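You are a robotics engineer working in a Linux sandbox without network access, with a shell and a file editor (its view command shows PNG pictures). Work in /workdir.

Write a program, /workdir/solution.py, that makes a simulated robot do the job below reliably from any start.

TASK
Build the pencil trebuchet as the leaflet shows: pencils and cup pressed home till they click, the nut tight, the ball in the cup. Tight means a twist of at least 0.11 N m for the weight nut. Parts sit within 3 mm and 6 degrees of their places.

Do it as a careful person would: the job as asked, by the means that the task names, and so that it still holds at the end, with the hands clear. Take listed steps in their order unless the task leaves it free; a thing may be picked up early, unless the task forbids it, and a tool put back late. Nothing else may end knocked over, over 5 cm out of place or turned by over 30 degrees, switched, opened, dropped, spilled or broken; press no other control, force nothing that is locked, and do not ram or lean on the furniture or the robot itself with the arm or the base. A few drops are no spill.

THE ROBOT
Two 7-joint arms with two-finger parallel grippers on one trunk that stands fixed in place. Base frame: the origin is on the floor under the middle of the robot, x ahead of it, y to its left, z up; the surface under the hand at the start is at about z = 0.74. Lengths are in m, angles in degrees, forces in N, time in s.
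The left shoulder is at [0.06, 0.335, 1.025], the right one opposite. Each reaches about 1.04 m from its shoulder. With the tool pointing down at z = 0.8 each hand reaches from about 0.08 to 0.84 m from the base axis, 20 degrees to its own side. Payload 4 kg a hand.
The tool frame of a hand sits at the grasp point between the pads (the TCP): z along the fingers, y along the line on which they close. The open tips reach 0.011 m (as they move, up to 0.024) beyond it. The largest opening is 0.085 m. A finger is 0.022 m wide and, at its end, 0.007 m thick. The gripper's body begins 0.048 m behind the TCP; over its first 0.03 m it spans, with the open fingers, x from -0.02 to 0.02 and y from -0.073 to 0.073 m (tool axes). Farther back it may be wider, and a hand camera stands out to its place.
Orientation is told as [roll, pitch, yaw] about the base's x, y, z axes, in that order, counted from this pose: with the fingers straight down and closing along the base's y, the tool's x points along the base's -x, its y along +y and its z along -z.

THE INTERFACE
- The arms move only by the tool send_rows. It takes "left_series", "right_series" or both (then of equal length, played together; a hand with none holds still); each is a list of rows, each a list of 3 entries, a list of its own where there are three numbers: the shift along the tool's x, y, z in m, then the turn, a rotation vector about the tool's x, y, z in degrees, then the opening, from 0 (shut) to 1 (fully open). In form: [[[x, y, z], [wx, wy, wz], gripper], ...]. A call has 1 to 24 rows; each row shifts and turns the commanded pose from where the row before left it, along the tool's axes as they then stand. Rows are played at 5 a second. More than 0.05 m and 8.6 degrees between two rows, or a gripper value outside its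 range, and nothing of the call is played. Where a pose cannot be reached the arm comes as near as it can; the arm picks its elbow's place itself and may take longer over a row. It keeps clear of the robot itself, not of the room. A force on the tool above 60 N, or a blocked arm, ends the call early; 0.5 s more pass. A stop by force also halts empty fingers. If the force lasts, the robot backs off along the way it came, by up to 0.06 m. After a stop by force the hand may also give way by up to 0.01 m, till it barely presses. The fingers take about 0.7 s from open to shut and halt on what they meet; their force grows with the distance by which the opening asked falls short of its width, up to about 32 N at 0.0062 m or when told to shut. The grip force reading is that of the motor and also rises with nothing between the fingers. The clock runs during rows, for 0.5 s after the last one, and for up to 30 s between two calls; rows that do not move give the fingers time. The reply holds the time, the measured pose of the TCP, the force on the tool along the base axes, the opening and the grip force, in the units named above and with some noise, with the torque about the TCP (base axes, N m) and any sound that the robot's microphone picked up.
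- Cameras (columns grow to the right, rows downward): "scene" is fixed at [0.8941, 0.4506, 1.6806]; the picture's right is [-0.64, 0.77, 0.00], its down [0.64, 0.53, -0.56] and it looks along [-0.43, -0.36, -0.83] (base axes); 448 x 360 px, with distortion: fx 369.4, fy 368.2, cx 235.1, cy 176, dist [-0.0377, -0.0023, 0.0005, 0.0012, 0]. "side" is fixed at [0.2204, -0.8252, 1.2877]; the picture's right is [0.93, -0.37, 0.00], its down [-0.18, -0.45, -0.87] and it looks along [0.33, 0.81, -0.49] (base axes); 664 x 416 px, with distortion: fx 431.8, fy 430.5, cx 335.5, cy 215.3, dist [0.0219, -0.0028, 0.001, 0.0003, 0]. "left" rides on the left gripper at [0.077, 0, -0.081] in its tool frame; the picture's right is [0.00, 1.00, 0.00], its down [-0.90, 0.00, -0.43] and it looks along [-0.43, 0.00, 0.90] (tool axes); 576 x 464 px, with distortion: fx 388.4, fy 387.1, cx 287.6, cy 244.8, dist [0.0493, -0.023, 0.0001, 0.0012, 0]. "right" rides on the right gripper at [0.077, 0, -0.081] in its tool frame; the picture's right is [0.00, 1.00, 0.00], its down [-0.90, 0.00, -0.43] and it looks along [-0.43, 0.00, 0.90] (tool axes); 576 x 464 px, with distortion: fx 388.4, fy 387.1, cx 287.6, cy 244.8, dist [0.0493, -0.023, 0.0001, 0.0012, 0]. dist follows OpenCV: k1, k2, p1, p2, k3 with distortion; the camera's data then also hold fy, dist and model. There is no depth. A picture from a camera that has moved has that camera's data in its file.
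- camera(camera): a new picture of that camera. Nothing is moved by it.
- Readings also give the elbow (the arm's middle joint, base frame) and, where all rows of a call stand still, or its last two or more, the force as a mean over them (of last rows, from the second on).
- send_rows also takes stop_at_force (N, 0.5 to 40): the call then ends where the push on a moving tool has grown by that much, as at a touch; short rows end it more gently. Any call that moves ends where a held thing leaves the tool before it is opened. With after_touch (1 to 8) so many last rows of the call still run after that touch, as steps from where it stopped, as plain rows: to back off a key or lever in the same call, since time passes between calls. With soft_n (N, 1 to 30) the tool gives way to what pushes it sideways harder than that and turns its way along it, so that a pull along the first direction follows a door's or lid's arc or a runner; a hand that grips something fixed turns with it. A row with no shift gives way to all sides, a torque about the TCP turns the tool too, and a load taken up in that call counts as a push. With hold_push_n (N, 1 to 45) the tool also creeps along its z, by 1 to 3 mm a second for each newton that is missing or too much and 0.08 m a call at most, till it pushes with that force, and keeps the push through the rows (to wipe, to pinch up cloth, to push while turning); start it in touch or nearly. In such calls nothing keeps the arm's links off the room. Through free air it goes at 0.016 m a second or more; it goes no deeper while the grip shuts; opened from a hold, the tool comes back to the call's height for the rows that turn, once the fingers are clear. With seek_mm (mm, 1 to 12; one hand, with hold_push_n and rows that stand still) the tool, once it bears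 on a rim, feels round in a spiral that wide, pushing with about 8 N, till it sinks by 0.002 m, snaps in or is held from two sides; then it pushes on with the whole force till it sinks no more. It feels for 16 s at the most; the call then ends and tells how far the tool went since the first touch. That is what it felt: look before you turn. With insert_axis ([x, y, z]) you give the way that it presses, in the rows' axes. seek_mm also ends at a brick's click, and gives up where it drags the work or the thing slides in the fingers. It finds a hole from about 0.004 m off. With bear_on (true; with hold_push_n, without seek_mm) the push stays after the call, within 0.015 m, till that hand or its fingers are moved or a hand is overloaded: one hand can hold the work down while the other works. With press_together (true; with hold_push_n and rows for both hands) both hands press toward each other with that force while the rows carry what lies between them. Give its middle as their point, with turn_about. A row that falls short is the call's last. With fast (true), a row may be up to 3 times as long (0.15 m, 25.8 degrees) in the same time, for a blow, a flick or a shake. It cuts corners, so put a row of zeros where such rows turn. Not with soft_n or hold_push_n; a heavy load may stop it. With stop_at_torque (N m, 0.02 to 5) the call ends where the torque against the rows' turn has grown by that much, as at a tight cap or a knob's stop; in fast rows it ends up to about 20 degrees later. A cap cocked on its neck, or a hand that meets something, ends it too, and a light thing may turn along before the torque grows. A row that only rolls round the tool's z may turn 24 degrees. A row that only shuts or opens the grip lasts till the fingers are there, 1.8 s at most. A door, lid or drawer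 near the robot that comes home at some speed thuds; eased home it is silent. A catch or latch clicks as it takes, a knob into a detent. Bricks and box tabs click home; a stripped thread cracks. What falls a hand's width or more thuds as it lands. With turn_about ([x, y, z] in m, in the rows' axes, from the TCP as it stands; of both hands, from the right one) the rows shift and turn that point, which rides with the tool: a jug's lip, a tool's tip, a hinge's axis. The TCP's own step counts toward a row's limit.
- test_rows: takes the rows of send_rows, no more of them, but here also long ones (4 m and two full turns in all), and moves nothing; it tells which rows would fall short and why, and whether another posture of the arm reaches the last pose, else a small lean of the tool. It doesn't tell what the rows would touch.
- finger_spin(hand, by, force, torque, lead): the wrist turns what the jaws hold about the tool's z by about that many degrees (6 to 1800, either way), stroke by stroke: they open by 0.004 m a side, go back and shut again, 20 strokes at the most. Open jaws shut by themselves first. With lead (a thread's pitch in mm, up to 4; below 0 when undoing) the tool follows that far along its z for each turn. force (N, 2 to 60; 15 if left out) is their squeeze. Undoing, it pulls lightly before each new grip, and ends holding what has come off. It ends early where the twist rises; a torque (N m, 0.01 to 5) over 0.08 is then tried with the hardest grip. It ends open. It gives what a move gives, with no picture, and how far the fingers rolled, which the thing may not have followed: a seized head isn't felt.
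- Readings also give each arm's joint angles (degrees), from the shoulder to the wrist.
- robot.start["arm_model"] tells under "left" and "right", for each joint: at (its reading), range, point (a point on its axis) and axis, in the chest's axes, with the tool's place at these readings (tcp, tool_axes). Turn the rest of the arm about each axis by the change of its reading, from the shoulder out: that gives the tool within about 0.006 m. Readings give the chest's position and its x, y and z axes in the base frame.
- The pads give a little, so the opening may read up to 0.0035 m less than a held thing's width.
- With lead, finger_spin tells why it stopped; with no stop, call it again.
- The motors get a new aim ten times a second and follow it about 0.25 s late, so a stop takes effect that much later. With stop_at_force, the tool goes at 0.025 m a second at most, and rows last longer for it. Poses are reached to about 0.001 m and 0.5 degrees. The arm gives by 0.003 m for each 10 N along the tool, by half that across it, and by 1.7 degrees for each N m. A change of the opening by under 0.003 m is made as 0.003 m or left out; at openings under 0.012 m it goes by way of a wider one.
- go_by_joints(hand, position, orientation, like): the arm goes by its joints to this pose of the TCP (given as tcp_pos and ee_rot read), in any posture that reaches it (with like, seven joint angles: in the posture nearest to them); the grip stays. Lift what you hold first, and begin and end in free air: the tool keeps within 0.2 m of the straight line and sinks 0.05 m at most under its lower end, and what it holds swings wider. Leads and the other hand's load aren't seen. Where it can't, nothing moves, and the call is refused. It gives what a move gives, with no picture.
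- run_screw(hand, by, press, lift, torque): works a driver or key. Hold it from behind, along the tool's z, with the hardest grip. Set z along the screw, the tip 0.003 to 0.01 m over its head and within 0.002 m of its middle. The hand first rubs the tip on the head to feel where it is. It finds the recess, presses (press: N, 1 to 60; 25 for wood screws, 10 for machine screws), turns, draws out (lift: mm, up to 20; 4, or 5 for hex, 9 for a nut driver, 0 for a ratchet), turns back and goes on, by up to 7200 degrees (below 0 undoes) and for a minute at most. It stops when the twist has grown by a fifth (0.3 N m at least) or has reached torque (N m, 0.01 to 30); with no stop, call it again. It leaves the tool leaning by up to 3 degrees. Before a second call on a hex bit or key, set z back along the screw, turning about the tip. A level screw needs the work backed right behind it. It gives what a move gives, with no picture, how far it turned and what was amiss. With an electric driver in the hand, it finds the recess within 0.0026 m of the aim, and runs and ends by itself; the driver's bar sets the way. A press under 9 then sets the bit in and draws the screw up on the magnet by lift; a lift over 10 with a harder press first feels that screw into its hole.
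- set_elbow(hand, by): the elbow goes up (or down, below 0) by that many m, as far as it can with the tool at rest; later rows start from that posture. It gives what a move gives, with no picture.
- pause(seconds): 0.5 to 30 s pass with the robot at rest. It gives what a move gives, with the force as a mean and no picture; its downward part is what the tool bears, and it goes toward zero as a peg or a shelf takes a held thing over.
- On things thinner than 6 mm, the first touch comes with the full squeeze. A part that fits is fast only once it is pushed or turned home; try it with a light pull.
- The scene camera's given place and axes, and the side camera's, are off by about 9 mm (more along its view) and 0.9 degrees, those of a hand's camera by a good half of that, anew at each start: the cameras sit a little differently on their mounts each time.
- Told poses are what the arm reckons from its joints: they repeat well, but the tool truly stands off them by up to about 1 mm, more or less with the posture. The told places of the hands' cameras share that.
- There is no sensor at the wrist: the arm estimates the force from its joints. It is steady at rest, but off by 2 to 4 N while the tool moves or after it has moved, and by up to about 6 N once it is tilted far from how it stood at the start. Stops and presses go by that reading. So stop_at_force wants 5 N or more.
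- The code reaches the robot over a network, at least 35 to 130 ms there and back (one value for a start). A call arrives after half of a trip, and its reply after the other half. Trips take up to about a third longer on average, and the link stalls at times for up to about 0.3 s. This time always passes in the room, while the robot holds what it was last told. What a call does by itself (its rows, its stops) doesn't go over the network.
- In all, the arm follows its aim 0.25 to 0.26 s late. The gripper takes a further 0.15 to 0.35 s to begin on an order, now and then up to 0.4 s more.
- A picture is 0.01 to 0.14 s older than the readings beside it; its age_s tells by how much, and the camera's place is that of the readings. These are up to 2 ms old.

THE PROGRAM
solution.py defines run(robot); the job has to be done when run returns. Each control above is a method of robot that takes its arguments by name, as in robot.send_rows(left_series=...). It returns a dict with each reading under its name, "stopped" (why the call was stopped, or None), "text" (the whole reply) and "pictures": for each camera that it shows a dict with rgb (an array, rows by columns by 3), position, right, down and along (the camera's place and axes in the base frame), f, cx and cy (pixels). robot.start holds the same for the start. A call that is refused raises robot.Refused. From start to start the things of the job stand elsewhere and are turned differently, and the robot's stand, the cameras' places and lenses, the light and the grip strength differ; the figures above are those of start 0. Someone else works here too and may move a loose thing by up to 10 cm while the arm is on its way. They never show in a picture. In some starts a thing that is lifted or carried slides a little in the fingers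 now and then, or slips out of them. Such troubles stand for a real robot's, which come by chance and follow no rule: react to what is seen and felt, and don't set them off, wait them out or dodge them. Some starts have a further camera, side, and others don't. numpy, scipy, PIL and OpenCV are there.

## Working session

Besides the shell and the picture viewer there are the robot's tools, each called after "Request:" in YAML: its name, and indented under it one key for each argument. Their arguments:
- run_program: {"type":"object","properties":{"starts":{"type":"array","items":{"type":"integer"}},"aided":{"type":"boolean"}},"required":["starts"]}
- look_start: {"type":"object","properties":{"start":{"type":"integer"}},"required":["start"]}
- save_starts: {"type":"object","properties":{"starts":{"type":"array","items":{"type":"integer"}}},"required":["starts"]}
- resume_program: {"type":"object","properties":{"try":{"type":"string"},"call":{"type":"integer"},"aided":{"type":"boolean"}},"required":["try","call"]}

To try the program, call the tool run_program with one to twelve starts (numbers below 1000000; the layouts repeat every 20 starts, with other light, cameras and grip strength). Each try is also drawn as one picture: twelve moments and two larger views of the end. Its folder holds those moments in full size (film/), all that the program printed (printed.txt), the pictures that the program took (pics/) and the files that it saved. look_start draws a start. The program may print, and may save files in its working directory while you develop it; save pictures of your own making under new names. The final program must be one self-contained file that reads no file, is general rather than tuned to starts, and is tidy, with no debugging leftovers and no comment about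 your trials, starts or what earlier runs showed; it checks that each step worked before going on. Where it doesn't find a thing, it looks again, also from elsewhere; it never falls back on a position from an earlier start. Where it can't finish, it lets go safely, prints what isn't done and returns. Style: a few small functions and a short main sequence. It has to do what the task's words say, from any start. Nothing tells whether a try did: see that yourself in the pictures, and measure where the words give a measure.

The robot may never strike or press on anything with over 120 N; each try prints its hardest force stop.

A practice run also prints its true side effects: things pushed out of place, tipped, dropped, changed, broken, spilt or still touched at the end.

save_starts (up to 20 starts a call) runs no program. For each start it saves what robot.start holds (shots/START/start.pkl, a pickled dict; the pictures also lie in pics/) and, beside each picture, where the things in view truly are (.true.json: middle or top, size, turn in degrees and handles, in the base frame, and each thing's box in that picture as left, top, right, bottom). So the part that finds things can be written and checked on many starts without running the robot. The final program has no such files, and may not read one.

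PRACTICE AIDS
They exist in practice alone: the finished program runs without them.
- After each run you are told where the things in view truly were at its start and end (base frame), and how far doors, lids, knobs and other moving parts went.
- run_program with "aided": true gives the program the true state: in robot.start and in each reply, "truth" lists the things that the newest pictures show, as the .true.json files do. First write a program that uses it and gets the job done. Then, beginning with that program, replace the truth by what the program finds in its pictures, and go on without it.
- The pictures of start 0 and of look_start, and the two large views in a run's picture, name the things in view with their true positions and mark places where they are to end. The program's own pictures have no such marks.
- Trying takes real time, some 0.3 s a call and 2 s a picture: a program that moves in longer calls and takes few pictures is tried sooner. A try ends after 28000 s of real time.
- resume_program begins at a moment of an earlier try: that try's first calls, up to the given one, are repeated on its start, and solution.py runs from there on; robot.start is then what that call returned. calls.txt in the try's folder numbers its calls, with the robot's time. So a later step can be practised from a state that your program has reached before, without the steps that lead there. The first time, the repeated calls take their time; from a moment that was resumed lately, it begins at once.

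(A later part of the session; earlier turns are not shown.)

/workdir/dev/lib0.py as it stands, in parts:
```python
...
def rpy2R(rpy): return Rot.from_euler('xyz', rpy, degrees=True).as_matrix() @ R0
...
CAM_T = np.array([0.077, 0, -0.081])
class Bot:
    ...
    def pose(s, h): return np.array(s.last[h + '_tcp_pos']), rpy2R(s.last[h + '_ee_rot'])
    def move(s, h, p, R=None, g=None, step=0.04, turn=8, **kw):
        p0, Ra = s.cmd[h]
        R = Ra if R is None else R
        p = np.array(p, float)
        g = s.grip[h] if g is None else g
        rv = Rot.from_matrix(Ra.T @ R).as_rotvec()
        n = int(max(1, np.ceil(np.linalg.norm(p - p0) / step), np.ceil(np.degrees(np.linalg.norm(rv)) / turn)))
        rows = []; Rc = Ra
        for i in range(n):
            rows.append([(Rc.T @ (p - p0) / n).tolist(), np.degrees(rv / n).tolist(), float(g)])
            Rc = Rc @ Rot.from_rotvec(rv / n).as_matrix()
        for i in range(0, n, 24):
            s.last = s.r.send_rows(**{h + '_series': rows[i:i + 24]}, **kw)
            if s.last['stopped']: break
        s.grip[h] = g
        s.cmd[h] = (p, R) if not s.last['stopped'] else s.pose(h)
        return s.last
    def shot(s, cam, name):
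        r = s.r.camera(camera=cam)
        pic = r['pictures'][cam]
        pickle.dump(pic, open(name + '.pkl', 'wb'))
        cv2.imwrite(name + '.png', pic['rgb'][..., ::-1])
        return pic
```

Request:
run_program:
  starts: [0]
  aided: true

```text
start 0: the program ran to its end; ended at 5 s after 6 calls; force stops 0; side effects: none; picture: runs/002_start0/film.png
truly, at the start (base frame, m): trebuchet base middle [0.521, 0.041, 0.751], turned -89.0 degrees; pencil grip middle [0.389, 0.226, 0.766], turned -56.0 degrees; pencil grip middle [0.34, 0.142, 0.757], turned 161.0 degrees; pencil grip middle [0.316, 0.202, 0.757], turned 176.0 degrees; pencil grip middle [0.48, 0.437, 0.757], turned 170.0 degrees; cross brace middle [0.488, 0.328, 0.762], turned 0.0 degrees; bearing block middle [0.652, 0.129, 0.759], turned 4.0 degrees; cross brace middle [0.433, 0.328, 0.762], turned 0.0 degrees; bearing block middle [0.398, -0.06, 0.759], turned 68.0 degrees; red prop middle [0.61, -0.323, 0.835], turned -90.0 degrees; throwing arm middle [0.496, -0.193, 0.79], turned 0.0 degrees; steel weight middle [0.403, -0.407, 0.744], turned 69.0 degrees; steel weight middle [0.615, -0.155, 0.753], turned 89.0 degrees; steel weight middle [0.329, -0.051, 0.744], turned -77.0 degrees; cork ball middle [0.41, 0.063, 0.751], turned 79.0 degrees; green pencil middle [0.615, 0.376, 0.838], turned -90.0 degrees
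truly, at the end (base frame, m): trebuchet base middle [0.521, 0.041, 0.751], turned -89.0 degrees; pencil grip middle [0.389, 0.226, 0.766], turned -56.0 degrees; pencil grip middle [0.34, 0.142, 0.757], turned 161.0 degrees; pencil grip middle [0.316, 0.202, 0.757], turned 176.0 degrees; pencil grip middle [0.48, 0.437, 0.757], turned 170.0 degrees; cross brace middle [0.488, 0.328, 0.762], turned 0.0 degrees; bearing block middle [0.652, 0.129, 0.759], turned 4.0 degrees; cross brace middle [0.433, 0.328, 0.762], turned 0.0 degrees; bearing block middle [0.398, -0.06, 0.759], turned 68.0 degrees; red prop middle [0.61, -0.323, 0.835], turned -90.0 degrees; throwing arm middle [0.496, -0.193, 0.79], turned 0.0 degrees; steel weight middle [0.403, -0.407, 0.744], turned 69.0 degrees; steel weight middle [0.615, -0.155, 0.753], turned 89.0 degrees; steel weight middle [0.329, -0.051, 0.744], turned -77.0 degrees; cork ball middle [0.41, 0.063, 0.751], turned 79.0 degrees; green pencil middle [0.615, 0.376, 0.838], turned -90.0 degrees
ft_joint angles: [-41.0, 10.3, -45.3, 88.3, 7.2, 84.4, 175.4]
left_elbow: [0.1091, 0.3821, 1.4399]
right_tcp_pos: [0.5243, -0.1382, 1.0007]
right_ee_rot: [0.1, 0.1, 0.3]
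right_ft_force: [-0.2, 0.2, 0.4]
right_torque: [-0.05, 0.01, -0.02]
right_grip_width: 0.0851
right_grasp_force: 0.0
right_joint angles: [-0.5, 34.0, -40.1, 76.3, 21.5, 77.4, 141.0]
right_elbow: [0.292, -0.3388, 1.376]
left joints allow a turn about the tool's z of: [0.0, -360.0]
chest position: [0.0, -0.0, 1.0248]
chest axes: [[1.0, 0.0, 0.0001], [0.0, 1.0, 0.0], [-0.0001, 0.0, 1.0]]
dict_keys(['stopped', 'text', 't', 'left_tcp_pos', 'left_ee_rot', 'left_ft_force', 'left_torque', 'left_grip_width', 'left_grasp_force', 'left_joint angles', 'left_elbow', 'right_tcp_pos', 'right_ee_rot', 'right_ft_force', 'right_torque', 'right_grip_width', 'right_grasp_force', 'right_joint angles', 'right_elbow', "left joints allow a turn about the tool's z of", 'chest position', 'chest axes', 'truth', 'pictures']) dict_keys([])
t: 3.4
left_tcp_pos: [0.42, 0.3495, 1.1003]
left_ee_rot: [0.0, 0.1, 0.1]
left_ft_force: [0.0, 0.8, -1.7]
left_torque: [-0.35, -0.01, 0.31]
left_grip_width: 0.0851
left_grasp_force: 0.1
left_joint angles: [-40.7, 10.3, -45.2, 88.3, 7.3, 84.5, 175.2]
left_elbow: [0.1091, 0.3821, 1.4399]
right_tcp_pos: [0.5996, 0.0397, 1.019]
right_ee_rot: [-0.2, -24.8, 0.0]
right_ft_force: [2.9, 0.5, -0.3]
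right_torque: [-0.31, 0.42, -0.11]
right_grip_width: 0.0851
right_grasp_force: 0.0
right_joint angles: [26.8, 39.1, -30.8, 65.8, 41.3, 66.8, 118.4]
right_elbow: [0.2981, -0.217, 1.3528]
right joints allow a turn about the tool's z of: [350.0, -60.0]
chest position: [0.0001, -0.0001, 1.0248]
chest axes: [[1.0, 0.0001, 0.0], [-0.0001, 1.0, 0.0001], [0.0, -0.0001, 1.0]]
t: 4.7
left_tcp_pos: [0.4199, 0.3496, 1.1004]
left_ee_rot: [0.0, 0.0, 0.1]
left_ft_force: [-1.0, 1.8, -0.9]
left_torque: [-0.51, -0.2, 0.35]
left_grip_width: 0.0851
left_grasp_force: 0.1
left_joint angles: [-40.8, 10.3, -45.2, 88.3, 7.3, 84.5, 175.3]
left_elbow: [0.1091, 0.3821, 1.4399]
right_tcp_pos: [0.6603, 0.0399, 0.9603]
right_ee_rot: [0.0, -25.0, 0.1]
right_ft_force: [-0.5, 1.9, 0.6]
right_torque: [-0.58, 0.06, -0.22]
right_grip_width: 0.0851
right_grasp_force: 0.1
right_joint angles: [25.5, 47.7, -29.0, 60.3, 43.4, 62.3, 121.2]
right_elbow: [0.3419, -0.2029, 1.3098]
right joints allow a turn about the tool's z of: [340.0, -60.0]
chest position: [0.0001, -0.0, 1.0248]
chest axes: [[1.0, 0.0, 0.0], [0.0, 1.0, 0.0], [0.0, 0.0, 1.0]]
```

```bash
cd /workdir; ls -R runs/002_start0 | head -50; cat runs/002_start0/calls.txt; head -5 runs/002_start0/printed.txt; ls
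```

```text
runs/002_start0:
calls.txt
film
film.png
leaf0.pkl
leaf0.png
leaf1.pkl
leaf1.png
pics
printed.txt
side1.pkl
side1.png
solution.py

runs/002_start0/film:
00_0s.png
01_0s.png
02_0s.png
03_0s.png
04_0s.png
05_0s.png
06_5s.png
07_5s.png
08_5s.png
09_5s.png
10_5s.png
11_5s.png

runs/002_start0/pics:
000_left.json
000_left.png
000_right.json
000_right.png
000_scene.json
000_scene.png
000_side.json
000_side.png
003_right.json
003_right.png
005_right.json
005_right.png
006_side.json
006_side.png
1 1.9 s send_rows
2 3.4 s send_rows
3 3.5 s camera
4 4.7 s send_rows
5 4.8 s camera
6 4.9 s camera
['Refused', 'start']
t: 1.9
left_tcp_pos: [0.42, 0.3496, 1.1004]
left_ee_rot: [-0.1, 0.0, 0.0]
left_ft_force: [-0.8, 0.0, -0.3]
dev
pics
runs
shots
solution.py
start0
```

View /workdir/runs/002_start0/film.png

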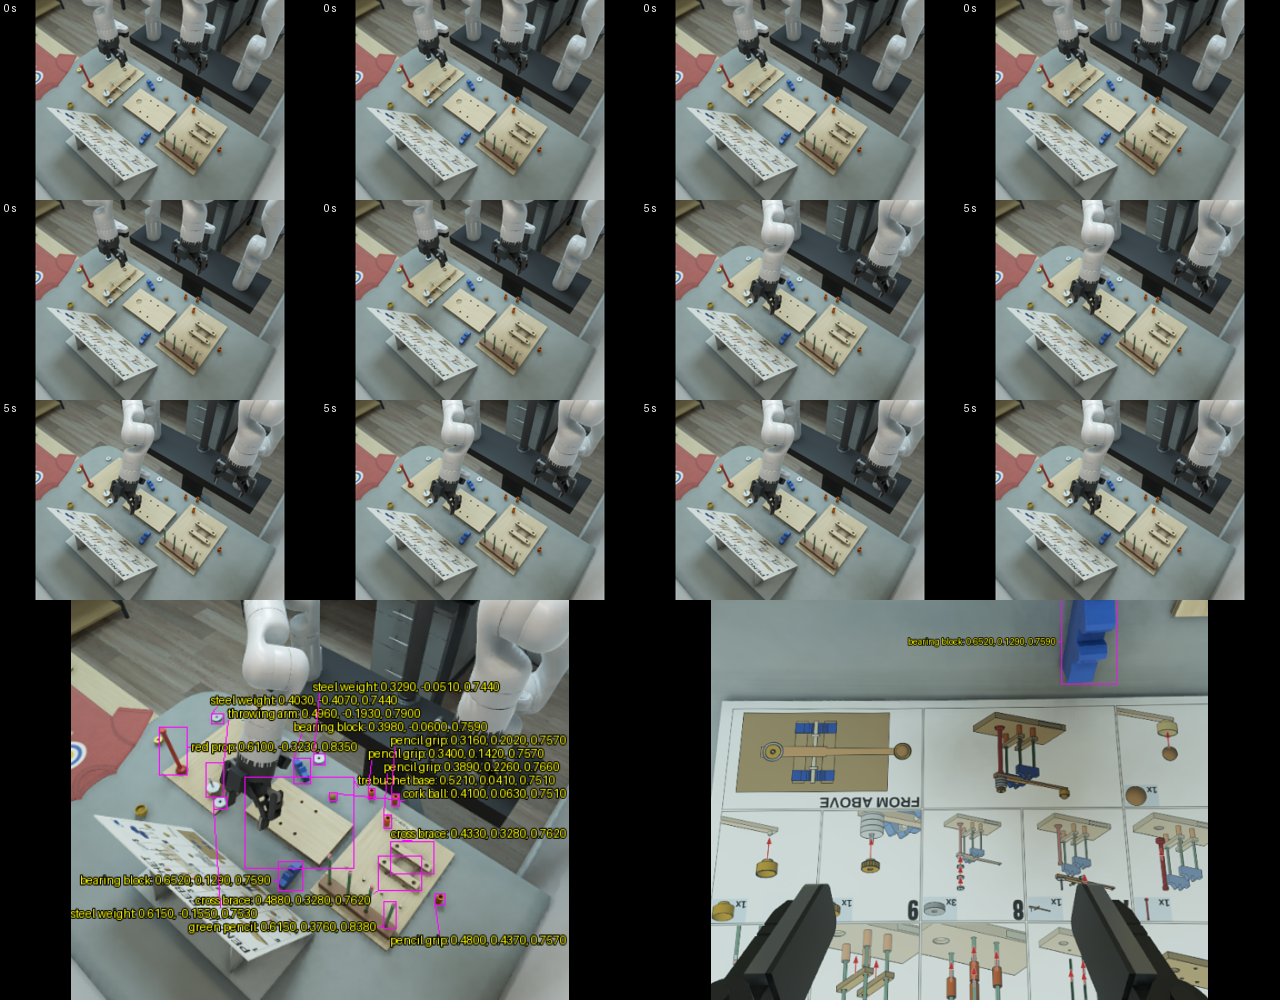

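```bash
cd /workdir; cat >> dev/lib0.py <<'EOF'
def ray(pic, uv):
    uv = np.array(uv, float).reshape(-1, 1, 2)
    K = np.array([[pic['f'], 0, pic['cx']], [0, pic.get('fy', pic['f']), pic['cy']], [0, 0, 1]])
    xy = cv2.undistortPoints(uv, K, np.array(pic.get('dist', np.zeros(5)), float)).reshape(-1, 2)
    return xy[:, :1] * np.array(pic['right']) + xy[:, 1:] * np.array(pic['down']) + np.array(pic['along'])
def onz(pic, uv, z):
    d = ray(pic, uv); c = np.array(pic['position'])
    return c + d * ((z - c[2]) / d[:, 2])[:, None]
def proj(pic, P):
    P = np.array(P, float).reshape(-1, 3) - pic['position']
    X = np.stack([P @ pic['right'], P @ pic['down'], P @ pic['along']], 1)
    K = np.array([[pic['f'], 0, pic['cx']], [0, pic.get('fy', pic['f']), pic['cy']], [0, 0, 1]])
    return cv2.projectPoints(X, np.zeros(3), np.zeros(3), K, np.array(pic.get('dist', np.zeros(5)), float))[0].reshape(-1, 2)
def tri(obs):
    A = np.zeros((3, 3)); b = np.zeros(3)
    for pic, uv in obs:
        d = ray(pic, uv)[0]; d /= np.linalg.norm(d); M = np.eye(3) - np.outer(d, d)
        A += M; b += M @ pic['position']
    return np.linalg.solve(A, b)
EOF
python3 -c "
import sys; sys.path.insert(0,'dev')
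from lib0 import *
d=pickle.load(open('shots/0/start.pkl','rb'))['pictures']
print(tri([(d['side'],(428,251)),(d['right'],(266,335))]))
print(tri([(d['side'],(352,180)),(d['left'],(349,350))]))
print(tri([(d['side'],(504,130)),(d['scene'],(17,222))]))
print(tri([(d['side'],(402,87)),(d['scene'],(143,335))]))
"

```

```text
[ 0.71082008 -0.15997198  0.75004784]
[0.71493375 0.26386449 0.74461275]
[ 0.91399595 -0.1145363   0.99293412]
[0.88372167 0.26086922 1.00935036]
```

```bash
cd /workdir; cat dev/lib0.py > solution.py; cat >> solution.py <<'EOF'
def run(robot):
    b = Bot(robot)
    r = b.move('left', [0.42, 0.42, 1.10])
    R = rpy2R([0, -30, 0])
    up = np.array([0.574, 0, 0.819]); nrm = np.array([-0.819, 0, 0.574])
    k = 0
    for i, s in enumerate([0.26, 0.16, 0.07]):
        ys = [-0.08, 0.05, 0.18][::1 if i % 2 == 0 else -1]
        for y in ys:
            c = np.array([0.712, y, 0.745]) + up * s + nrm * 0.165
            b.move('right', c - R @ CAM_T, R)
            b.shot('right', f'leaf_{i}_{y}')
EOF
```

```text
(no output)
```

Request:
run_program:
  starts: [0]

```text
start 0: the program ran to its end; ended at 19 s after 19 calls; force stops 0; side effects: none; picture: runs/003_start0/film.png
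truly, at the start (base frame, m): trebuchet base middle [0.521, 0.041, 0.751], turned -89.0 degrees; pencil grip middle [0.389, 0.226, 0.766], turned -56.0 degrees; pencil grip middle [0.34, 0.142, 0.757], turned 161.0 degrees; pencil grip middle [0.316, 0.202, 0.757], turned 176.0 degrees; pencil grip middle [0.48, 0.437, 0.757], turned 170.0 degrees; cross brace middle [0.488, 0.328, 0.762], turned 0.0 degrees; bearing block middle [0.652, 0.129, 0.759], turned 4.0 degrees; cross brace middle [0.433, 0.328, 0.762], turned 0.0 degrees; bearing block middle [0.398, -0.06, 0.759], turned 68.0 degrees; red prop middle [0.61, -0.323, 0.835], turned -90.0 degrees; throwing arm middle [0.496, -0.193, 0.79], turned 0.0 degrees; steel weight middle [0.403, -0.407, 0.744], turned 69.0 degrees; steel weight middle [0.615, -0.155, 0.753], turned 89.0 degrees; steel weight middle [0.329, -0.051, 0.744], turned -77.0 degrees; cork ball middle [0.41, 0.063, 0.751], turned 79.0 degrees; green pencil middle [0.615, 0.376, 0.838], turned -90.0 degrees
truly, at the end (base frame, m): trebuchet base middle [0.521, 0.041, 0.751], turned -89.0 degrees; pencil grip middle [0.389, 0.226, 0.766], turned -56.0 degrees; pencil grip middle [0.34, 0.142, 0.757], turned 161.0 degrees; pencil grip middle [0.316, 0.202, 0.757], turned 176.0 degrees; pencil grip middle [0.48, 0.437, 0.757], turned 170.0 degrees; cross brace middle [0.488, 0.328, 0.762], turned 0.0 degrees; bearing block middle [0.652, 0.129, 0.759], turned 4.0 degrees; cross brace middle [0.433, 0.328, 0.762], turned 0.0 degrees; bearing block middle [0.398, -0.06, 0.759], turned 68.0 degrees; red prop middle [0.61, -0.323, 0.835], turned -90.0 degrees; throwing arm middle [0.496, -0.193, 0.79], turned 0.0 degrees; steel weight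 middle [0.403, -0.407, 0.744], turned 69.0 degrees; steel weight middle [0.615, -0.155, 0.753], turned 89.0 degrees; steel weight middle [0.329, -0.051, 0.744], turned -77.0 degrees; cork ball middle [0.41, 0.063, 0.751], turned 79.0 degrees; green pencil middle [0.615, 0.376, 0.838], turned -90.0 degrees
```

```bash
cd /workdir; python3 -c "
import sys,glob; sys.path.insert(0,'dev')
from lib0 import *
up = np.array([0.574, 0, 0.819])
W,H=1500,1080
ys=0.275-np.arange(W)*0.0003; ss=0.312-np.arange(H)*0.0003
P=np.array([0.712,0,0.745])+ys[None,:,None]*np.array([0,1,0])+ss[:,None,None]*up
out=np.zeros((H,W,3),np.uint8); best=np.full((H,W),1e9)
for f in sorted(glob.glob('runs/003_start0/leaf_*.pkl')):
    p=pickle.load(open(f,'rb'))
    uv=proj(p,P.reshape(-1,3)).reshape(H,W,2).astype(np.float32)
    im=cv2.remap(p['rgb'],uv[...,0],uv[...,1],cv2.INTER_CUBIC)
    d=np.hypot(uv[...,0]-288,(uv[...,1]-190)*1.2)
    m=d<best; out[m]=im[m]; best[m]=d[m]
    cv2.imwrite(f[:-4]+'_r.png',cv2.resize(p['rgb'][::-1,::-1,::-1],None,fx=2,fy=2,interpolation=cv2.INTER_CUBIC))
cv2.imwrite('pics/leaflet.png',out[...,::-1])
"; ls runs/003_start0
```

```text
calls.txt
film
film.png
leaf_0_-0.08.pkl
leaf_0_-0.08.png
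leaf_0_-0.08_r.png
leaf_0_0.05.pkl
leaf_0_0.05.png
leaf_0_0.05_r.png
leaf_0_0.18.pkl
leaf_0_0.18.png
leaf_0_0.18_r.png
leaf_1_-0.08.pkl
leaf_1_-0.08.png
leaf_1_-0.08_r.png
leaf_1_0.05.pkl
leaf_1_0.05.png
leaf_1_0.05_r.png
leaf_1_0.18.pkl
leaf_1_0.18.png
leaf_1_0.18_r.png
leaf_2_-0.08.pkl
leaf_2_-0.08.png
leaf_2_-0.08_r.png
leaf_2_0.05.pkl
leaf_2_0.05.png
leaf_2_0.05_r.png
leaf_2_0.18.pkl
leaf_2_0.18.png
leaf_2_0.18_r.png
pics
printed.txt
solution.py
```

View /workdir/pics/leaflet.png

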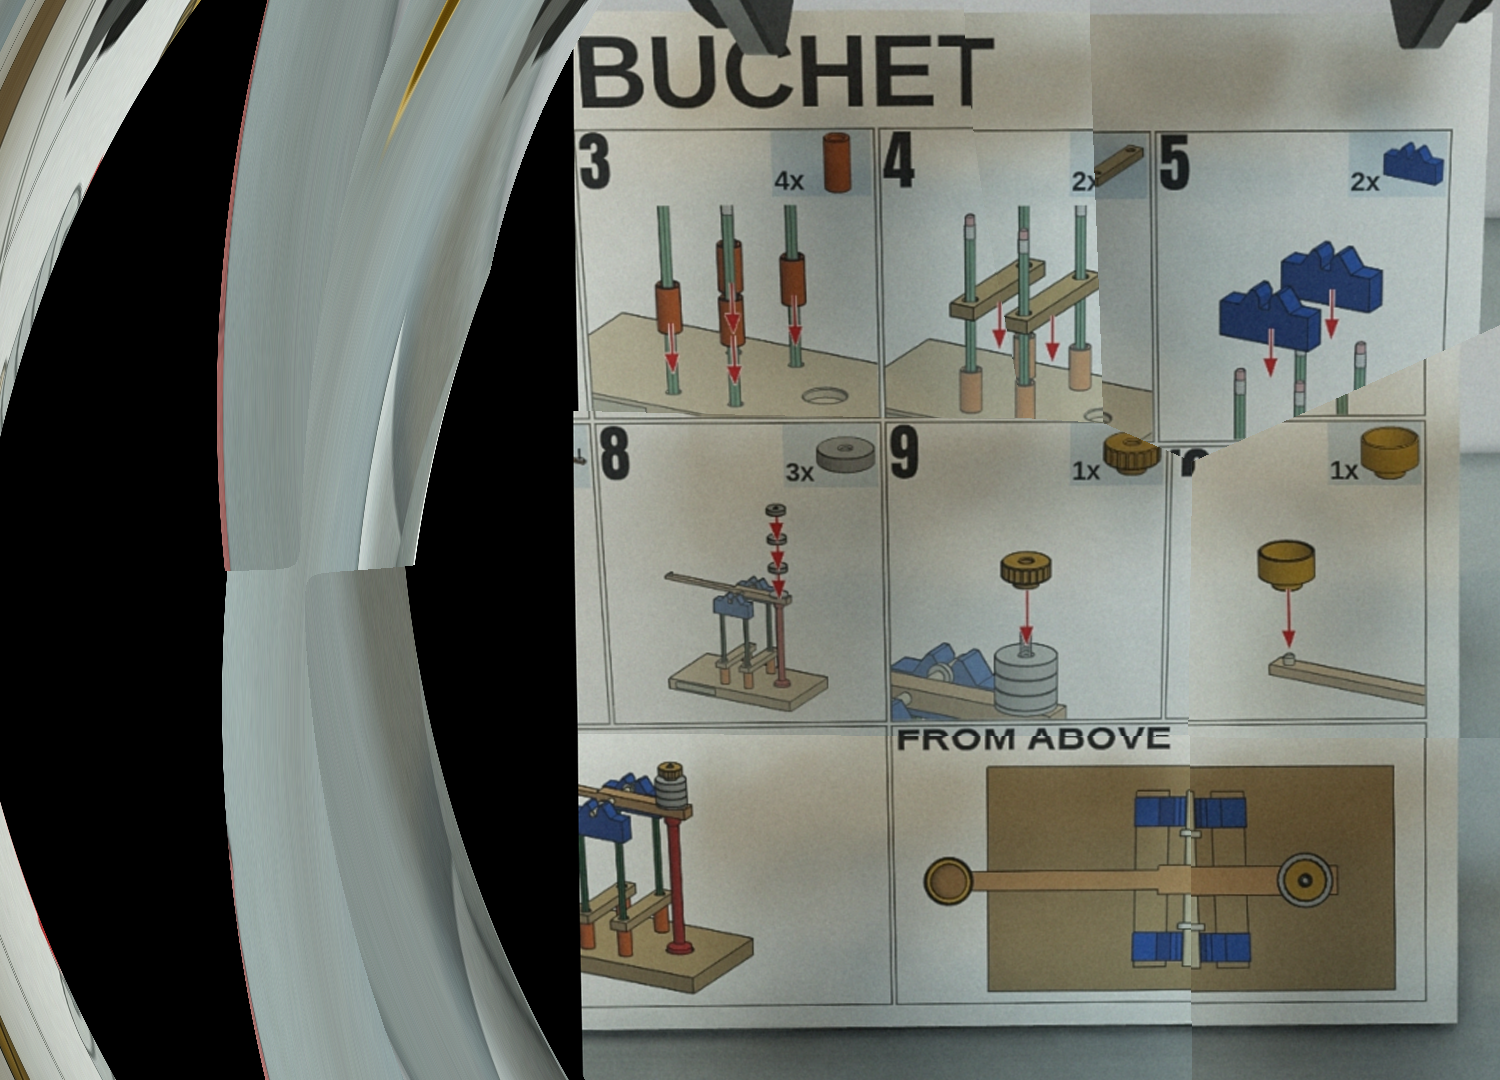

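View /workdir/runs/003_start0/leaf_0_0.18_r.png

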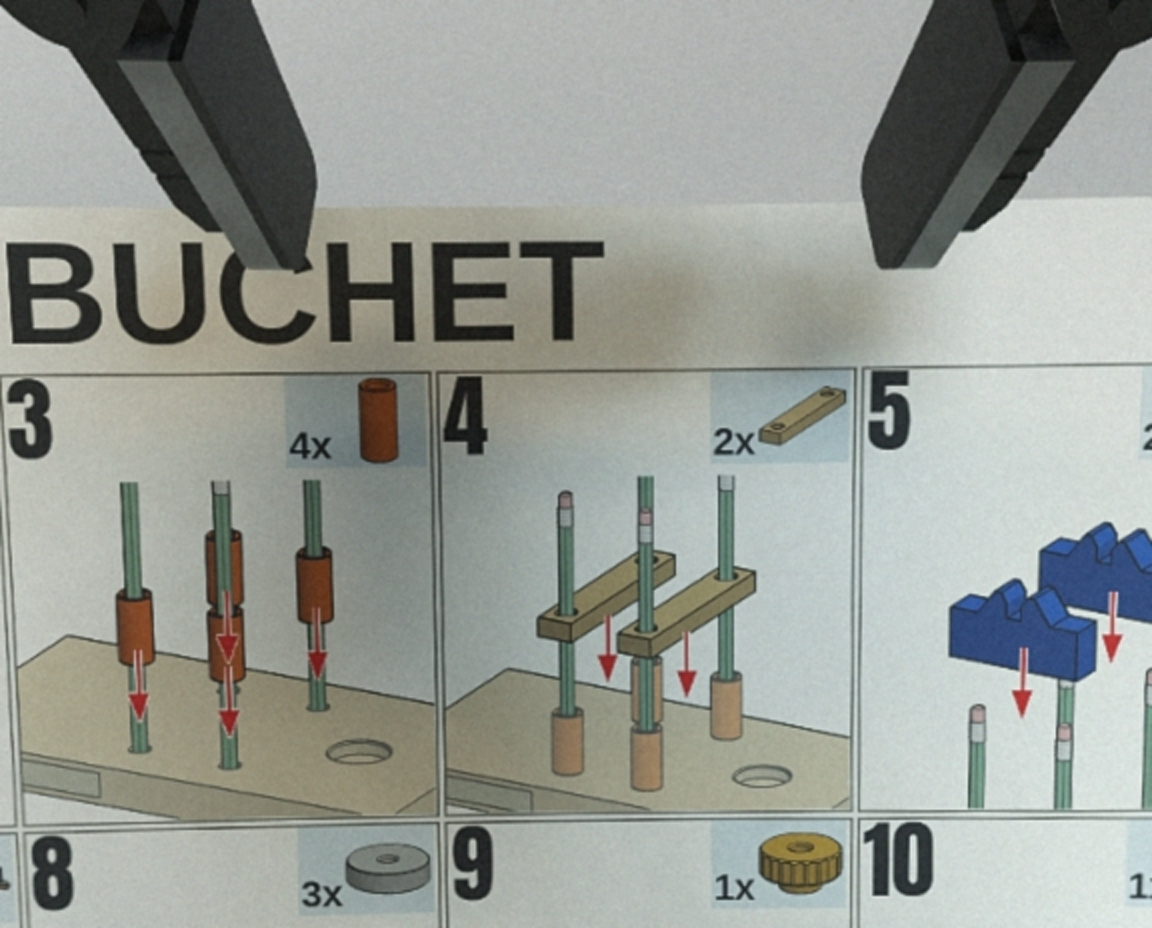

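View /workdir/runs/003_start0/leaf_2_0.18_r.png

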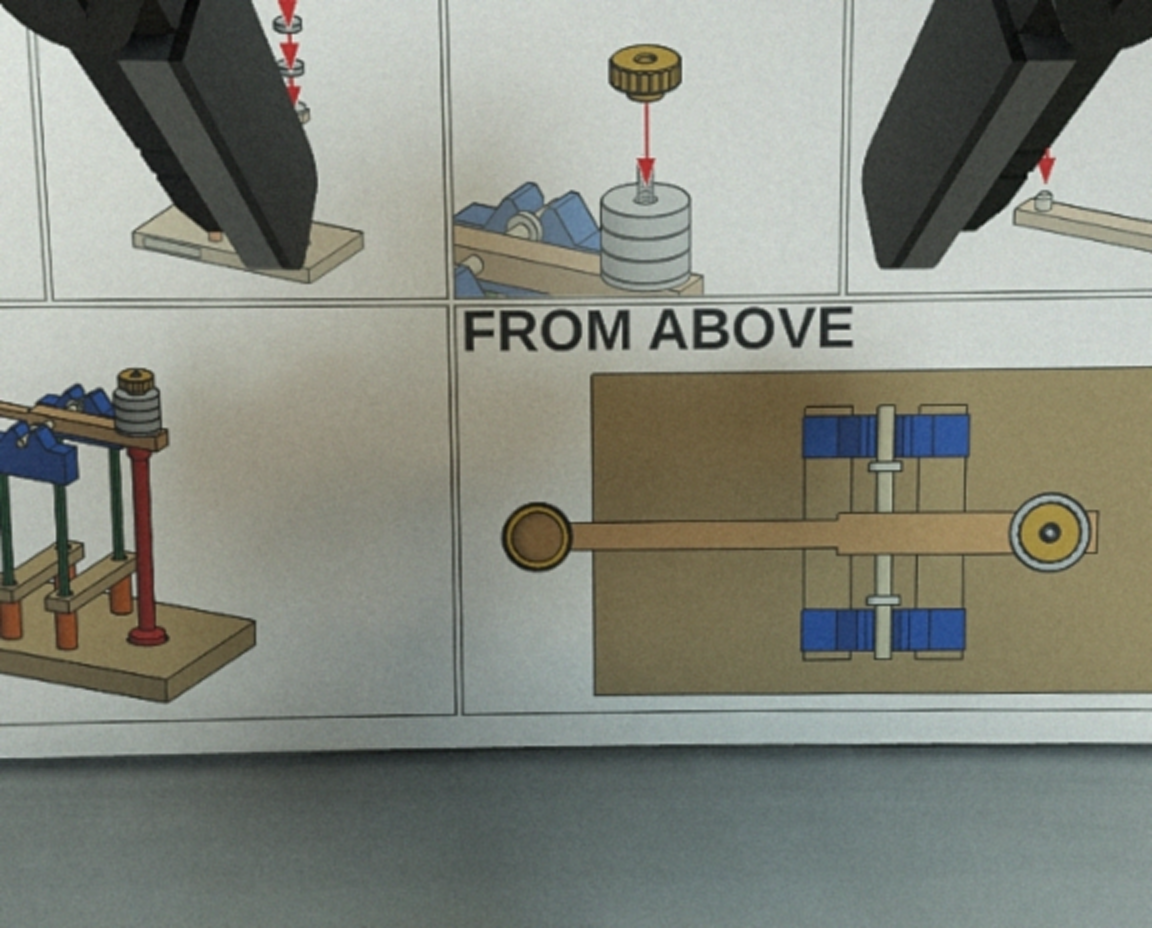

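```bash
cd /workdir; python3 -c "
import pickle,glob
for f in sorted(glob.glob('runs/003_start0/leaf_*.pkl')):
    p=pickle.load(open(f,'rb')); print(f,p['position'],p['along'])
"
cat dev/lib0.py > solution.py; cat >> solution.py <<'EOF'
def run(robot):
    b = Bot(robot)
    r = b.move('right', [0.42, -0.35, 1.10])
    R = rpy2R([0, -30, 0])
    up = np.array([0.574, 0, 0.819]); nrm = np.array([-0.819, 0, 0.574])
    for i, s in enumerate([0.24, 0.12]):
        c = np.array([0.712, 0.17, 0.745]) + up * s + nrm * 0.19
        r = b.move('left', c - R @ CAM_T, R)
        print(c - R @ CAM_T, r['text'])
        b.shot('left', f'leafL_{i}')
    b.move('left', [0.55, 0.2, 1.0], rpy2R([0, 0, 0]))
    def look(h, name, tgt, dist, rpy):
        R = rpy2R(rpy); al = R @ np.array([-0.43, 0, 0.903])
        p = np.array(tgt) - al * dist - R @ CAM_T
        cur = b.cmd[h][0]
        b.move(h, [cur[0], cur[1], max(cur[2], 1.0)])
        b.move(h, [p[0], p[1], max(p[2], 1.0)], R)
        r = b.move(h, p, R)
        print(name, p, r[h + '_tcp_pos'], r[h + '_ee_rot'], r[h + '_joint angles'], r['stopped'])
        b.shot(h, name)
    look('left', 'block', [0.652, 0.129, 0.759], 0.15, [0, 0, 0])
    look('left', 'grip', [0.34, 0.142, 0.757], 0.15, [0, 0, 0])
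    look('left', 'brace', [0.46, 0.328, 0.762], 0.16, [0, 0, 0])
    look('left', 'pencils', [0.615, 0.33, 0.84], 0.22, [0, -25, 0])
    b.move('left', [0.45, 0.35, 1.05], rpy2R([0, 0, 0]))
    look('right', 'base', [0.521, 0.0, 0.76], 0.17, [0, 10, 0])
    look('right', 'armW', [0.58, -0.193, 0.79], 0.15, [0, 0, 0])
    look('right', 'armC', [0.39, -0.193, 0.77], 0.15, [0, 0, 0])
    look('right', 'armS', [0.50, -0.193, 0.78], 0.25, [30, 0, 0][::-1] and [0, -30, 90])
    look('right', 'prop', [0.61, -0.323, 0.84], 0.25, [0, -25, 0])
    look('right', 'nut', [0.55, -0.45, 0.745], 0.16, [0, 0, 0])
    look('right', 'cup', [0.73, -0.27, 0.745], 0.16, [0, 0, 0])
EOF
python3 -c "
import sys; sys.path.insert(0,'dev')
from lib0 import *
d=pickle.load(open('shots/0/start.pkl','rb'))['pictures']
print(onz(d['side'],[(461,373),(488,281)],0.75))
print(onz(d['right'],[(146,378)],0.75))
"
```

```text
runs/003_start0/leaf_0_-0.08.pkl [ 0.7265 -0.0814  1.0535] [ 0.8225  0.0022 -0.5688]
runs/003_start0/leaf_0_0.05.pkl [ 0.7248 -0.0274  1.0513] [ 8.273e-01 -6.000e-04 -5.618e-01]
runs/003_start0/leaf_0_0.18.pkl [ 0.7231 -0.0191  1.0501] [ 0.8302  0.0061 -0.5574]
runs/003_start0/leaf_1_-0.08.pkl [ 0.668  -0.2778  0.9655] [ 0.8307  0.007  -0.5567]
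runs/003_start0/leaf_1_0.05.pkl [ 0.6662 -0.1476  0.9662] [ 0.8303  0.0066 -0.5572]
runs/003_start0/leaf_1_0.18.pkl [ 0.6662 -0.0187  0.9681] [ 0.8307  0.0062 -0.5567]
runs/003_start0/leaf_2_-0.08.pkl [ 0.6162 -0.2775  0.8907] [ 0.8315  0.0067 -0.5554]
runs/003_start0/leaf_2_0.05.pkl [ 0.616  -0.1478  0.8921] [ 0.8308  0.0062 -0.5566]
runs/003_start0/leaf_2_0.18.pkl [ 0.6154 -0.0183  0.8927] [ 0.83    0.0043 -0.5578]
[[ 0.57308373 -0.46671871  0.75      ]
 [ 0.76253848 -0.29683572  0.75      ]]
[[ 0.7705195  -0.29471322  0.75      ]]
```

```bash
cd /workdir; sed -i 's/\[0.55, -0.45, 0.745\]/[0.575, -0.466, 0.745]/; s/\[0.73, -0.27, 0.745\]/[0.765, -0.295, 0.745]/' solution.py
python3 - <<'EOF'
import re
for f in ['solution.py','dev/lib0.py']:
    s=open(f).read()
    s=s.replace("s.cmd[h] = (p, R) if not s.last['stopped'] else s.pose(h)","""s.cmd[h] = (p, R)
        if s.last['stopped'] or np.linalg.norm(s.pose(h)[0] - p) > 0.004:
            print('SHORT', p, s.last['text']); s.cmd[h] = s.pose(h)""")
    open(f,'w').write(s)
EOF
```

```text
(no output)
```

Request:
run_program:
  starts: [0]
  aided: true

```text
start 0: the program ran to its end; ended at 71 s after 51 calls; force stops 0; side effects: none; picture: runs/004_start0/film.png
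truly, at the start (base frame, m): trebuchet base middle [0.521, 0.041, 0.751], turned -89.0 degrees; pencil grip middle [0.389, 0.226, 0.766], turned -56.0 degrees; pencil grip middle [0.34, 0.142, 0.757], turned 161.0 degrees; pencil grip middle [0.316, 0.202, 0.757], turned 176.0 degrees; pencil grip middle [0.48, 0.437, 0.757], turned 170.0 degrees; cross brace middle [0.488, 0.328, 0.762], turned 0.0 degrees; bearing block middle [0.652, 0.129, 0.759], turned 4.0 degrees; cross brace middle [0.433, 0.328, 0.762], turned 0.0 degrees; bearing block middle [0.398, -0.06, 0.759], turned 68.0 degrees; red prop middle [0.61, -0.323, 0.835], turned -90.0 degrees; throwing arm middle [0.496, -0.193, 0.79], turned 0.0 degrees; steel weight middle [0.403, -0.407, 0.744], turned 69.0 degrees; steel weight middle [0.615, -0.155, 0.753], turned 89.0 degrees; steel weight middle [0.329, -0.051, 0.744], turned -77.0 degrees; cork ball middle [0.41, 0.063, 0.751], turned 79.0 degrees; green pencil middle [0.615, 0.376, 0.838], turned -90.0 degrees
truly, at the end (base frame, m): trebuchet base middle [0.521, 0.041, 0.751], turned -89.0 degrees; pencil grip middle [0.389, 0.226, 0.766], turned -56.0 degrees; pencil grip middle [0.34, 0.142, 0.757], turned 161.0 degrees; pencil grip middle [0.316, 0.202, 0.757], turned 176.0 degrees; pencil grip middle [0.48, 0.437, 0.757], turned 170.0 degrees; cross brace middle [0.488, 0.328, 0.762], turned 0.0 degrees; bearing block middle [0.652, 0.129, 0.759], turned 4.0 degrees; cross brace middle [0.433, 0.328, 0.762], turned 0.0 degrees; bearing block middle [0.398, -0.06, 0.759], turned 68.0 degrees; red prop middle [0.61, -0.323, 0.835], turned -90.0 degrees; throwing arm middle [0.496, -0.193, 0.79], turned 0.0 degrees; steel weight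 middle [0.403, -0.407, 0.744], turned 69.0 degrees; steel weight middle [0.615, -0.155, 0.753], turned 89.0 degrees; steel weight middle [0.329, -0.051, 0.744], turned -77.0 degrees; cork ball middle [0.41, 0.063, 0.751], turned 79.0 degrees; green pencil middle [0.615, 0.376, 0.838], turned -90.0 degrees
t position: [0.0001, -0.0, 1.0248]
chest axes: [[1.0, 0.0, 0.0], [0.0, 1.0, 0.0], [0.0, 0.0, 1.0]]
SHORT [ 0.5        -0.29178877  0.89010718] t: 54.7
left_tcp_pos: [0.4504, 0.3499, 1.0507]
left_ee_rot: [0.1, 0.0, -0.1]
left_ft_force: [0.3, 2.2, -1.7]
left_torque: [-0.18, 0.19, 0.3]
left_grip_width: 0.0851
left_grasp_force: 0.0
left_joint angles: [-30.6, 15.0, -35.7, 91.3, 9.0, 76.6, 173.8]
left_elbow: [0.1472, 0.389, 1.432]
right_tcp_pos: [0.4789, -0.2703, 0.9963]
right_ee_rot: [4.5, -24.3, 69.3]
right_ft_force: [-0.2, -0.2, -0.9]
right_torque: [-0.15, 0.04, 0.0]
right_grip_width: 0.0851
right_grasp_force: 0.1
right_joint angles: [-33.9, 90.2, -142.8, 100.0, 73.7, 117.2, 175.8]
right_elbow: [0.4, -0.579, 1.0271]
right hand out of reach, approached as far as the arm can: row 1 (row 1: joint 6, 7 at its end (1 is at the shoulder); short by 0.036 m and 7.0 degrees)
right joints allow a turn about the tool's z of: [360.0, 0.0]
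chest position: [0.0001, -0.0, 1.0248]
chest axes: [[1.0, 0.0, 0.0], [0.0, 1.0, 0.0], [0.0, 0.0, 1.0]]
armS [ 0.5        -0.29178877  0.89010718] [0.4789, -0.2703, 0.9963] [4.5, -24.3, 69.3] [-33.9, 90.2, -142.8, 100.0, 73.7, 117.2, 175.8] None
prop [ 0.52118362 -0.323       0.9582982 ] [0.52, -0.3229, 0.9592] [0.0, -25.0, -0.3] [-45.9, 70.0, -113.8, 115.9, 85.7, 94.8, 106.1] None
nut [ 0.5832  -0.466    0.80848] [0.5817, -0.4666, 0.8096] [0.0, 0.0, -0.2] [-48.5, 79.9, -90.2, 83.3, 80.0, 91.4, 144.9] None
SHORT [ 0.7732 -0.295   1.    ] t: 69.0
left_tcp_pos: [0.4504, 0.3498, 1.0507]
left_ee_rot: [0.1, 0.0, -0.1]
left_ft_force: [1.1, -1.2, -1.4]
left_torque: [0.27, 0.24, 0.24]
left_grip_width: 0.0851
left_grasp_force: 0.1
left_joint angles: [-30.6, 15.0, -35.7, 91.3, 9.0, 76.6, 173.8]
left_elbow: [0.1472, 0.389, 1.432]
right_tcp_pos: [0.7371, -0.3264, 1.0013]
right_ee_rot: [0.0, -0.1, -0.1]
right_ft_force: [-1.1, 1.4, 0.4]
right_torque: [-0.4, -0.23, -0.07]
right_grip_width: 0.0851
right_grasp_force: 0.1
right_joint angles: [-0.6, 67.8, -78.7, 3.7, 77.3, 111.4, 176.6]
right_elbow: [0.4471, -0.345, 1.1899]
right hand out of reach, approached as far as the arm can: row 6 (row 6: joint 7 at its end (1 is at the shoulder); short by 0.009 m and 0.0 degrees)
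right joints allow a turn about the tool's z of: [350.0, 0.0]
chest position: [0.0001, -0.0, 1.0248]
chest axes: [[1.0, 0.0, 0.0], [0.0, 1.0, 0.0], [0.0, 0.0, 1.0]]
cup [ 0.7732  -0.295    0.80848] [0.7733, -0.2957, 0.808] [0.0, 0.0, -0.2] [-5.9, 81.7, -78.8, 22.1, 76.6, 93.5, 164.0] None
```

```bash
cd /workdir; cat > dev/mont.py <<'EOF'
import sys, cv2, numpy as np
def mont(files, out, cols=2, scale=1.0, rot=False):
    ims=[]
    for f in files:
        im=cv2.imread(f) if isinstance(f,str) else f
        if rot: im=im[::-1,::-1].copy()
        if scale!=1: im=cv2.resize(im,None,fx=scale,fy=scale,interpolation=cv2.INTER_CUBIC if scale>1 else cv2.INTER_AREA)
        im=im.copy()
        if isinstance(f,str): cv2.putText(im,f.split('/')[-1][:-4],(3,14),0,0.5,(0,255,255),1)
        ims.append(im)
    h=max(i.shape[0] for i in ims); w=max(i.shape[1] for i in ims)
    rows=(len(ims)+cols-1)//cols
    M=np.zeros((rows*h,cols*w,3),np.uint8)
    for k,im in enumerate(ims): M[k//cols*h:k//cols*h+im.shape[0],k%cols*w:k%cols*w+im.shape[1]]=im
    cv2.imwrite(out,M)
if __name__=='__main__':
    a=sys.argv[1:]
    mont(a[4:],a[0],int(a[1]),float(a[2]),a[3]=='r')
EOF
R=runs/004_start0; python3 dev/mont.py pics/m1.png 2 1.4 r $R/leafL_0.png $R/leafL_1.png; python3 dev/mont.py pics/m2.png 3 1 r $R/{block,grip,brace,pencils,base,armW,armC,nut,cup}.png; grep -v '^\(left\|right\|chest\)[_ ]' $R/printed.txt
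```

```text
[0.80133396 0.17       1.01897194] t: 5.3
[0.73245396 0.17       0.92069194] t: 7.5
block [0.6645  0.129   0.81345] [0.6639, 0.1295, 0.8142] [0.2, 0.0, -0.1] [10.3, 58.4, -19.8, 57.7, 18.5, 66.6, 151.6] None
grip [0.3525  0.142   0.81145] [0.3529, 0.1409, 0.8116] [0.1, 0.1, -0.1] [17.4, 30.0, -20.5, 122.5, 20.1, 30.8, 127.2] None
brace [0.4682  0.328   0.82548] [0.4687, 0.3287, 0.8261] [0.1, 0.0, -0.1] [-17.5, 34.0, -25.1, 110.8, 21.8, 39.9, 159.4] None
pencils [0.54932372 0.33       0.93919809] [0.5494, 0.3298, 0.9395] [0.0, -24.7, -0.2] [-22.0, 19.6, -27.8, 113.3, 23.0, 26.1, 159.1] None
base [0.53743198 0.         0.83073118] [0.5378, -0.0003, 0.8309] [0.0, 9.9, -0.1] [16.4, 59.8, -37.9, 60.2, 26.5, 76.4, 131.2] None
armW [ 0.5925  -0.193    0.84445] [0.5929, -0.1933, 0.8437] [0.1, 0.2, 0.2] [-5.3, 49.5, -36.9, 79.5, 31.1, 61.4, 143.3] None
armC [ 0.4025  -0.193    0.82445] [0.4025, -0.1935, 0.8233] [0.0, 0.0, 0.2] [-4.8, 33.8, -36.8, 118.0, 32.3, 38.5, 126.7] None
SHORT [ 0.5        -0.29178877  1.        ] t: 53.9
SHORT [ 0.5        -0.29178877  0.89010718] t: 54.7
armS [ 0.5        -0.29178877  0.89010718] [0.4789, -0.2703, 0.9963] [4.5, -24.3, 69.3] [-33.9, 90.2, -142.8, 100.0, 73.7, 117.2, 175.8] None
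prop [ 0.52118362 -0.323       0.9582982 ] [0.52, -0.3229, 0.9592] [0.0, -25.0, -0.3] [-45.9, 70.0, -113.8, 115.9, 85.7, 94.8, 106.1] None
nut [ 0.5832  -0.466    0.80848] [0.5817, -0.4666, 0.8096] [0.0, 0.0, -0.2] [-48.5, 79.9, -90.2, 83.3, 80.0, 91.4, 144.9] None
SHORT [ 0.7732 -0.295   1.    ] t: 69.0
cup [ 0.7732  -0.295    0.80848] [0.7733, -0.2957, 0.808] [0.0, 0.0, -0.2] [-5.9, 81.7, -78.8, 22.1, 76.6, 93.5, 164.0] None
```

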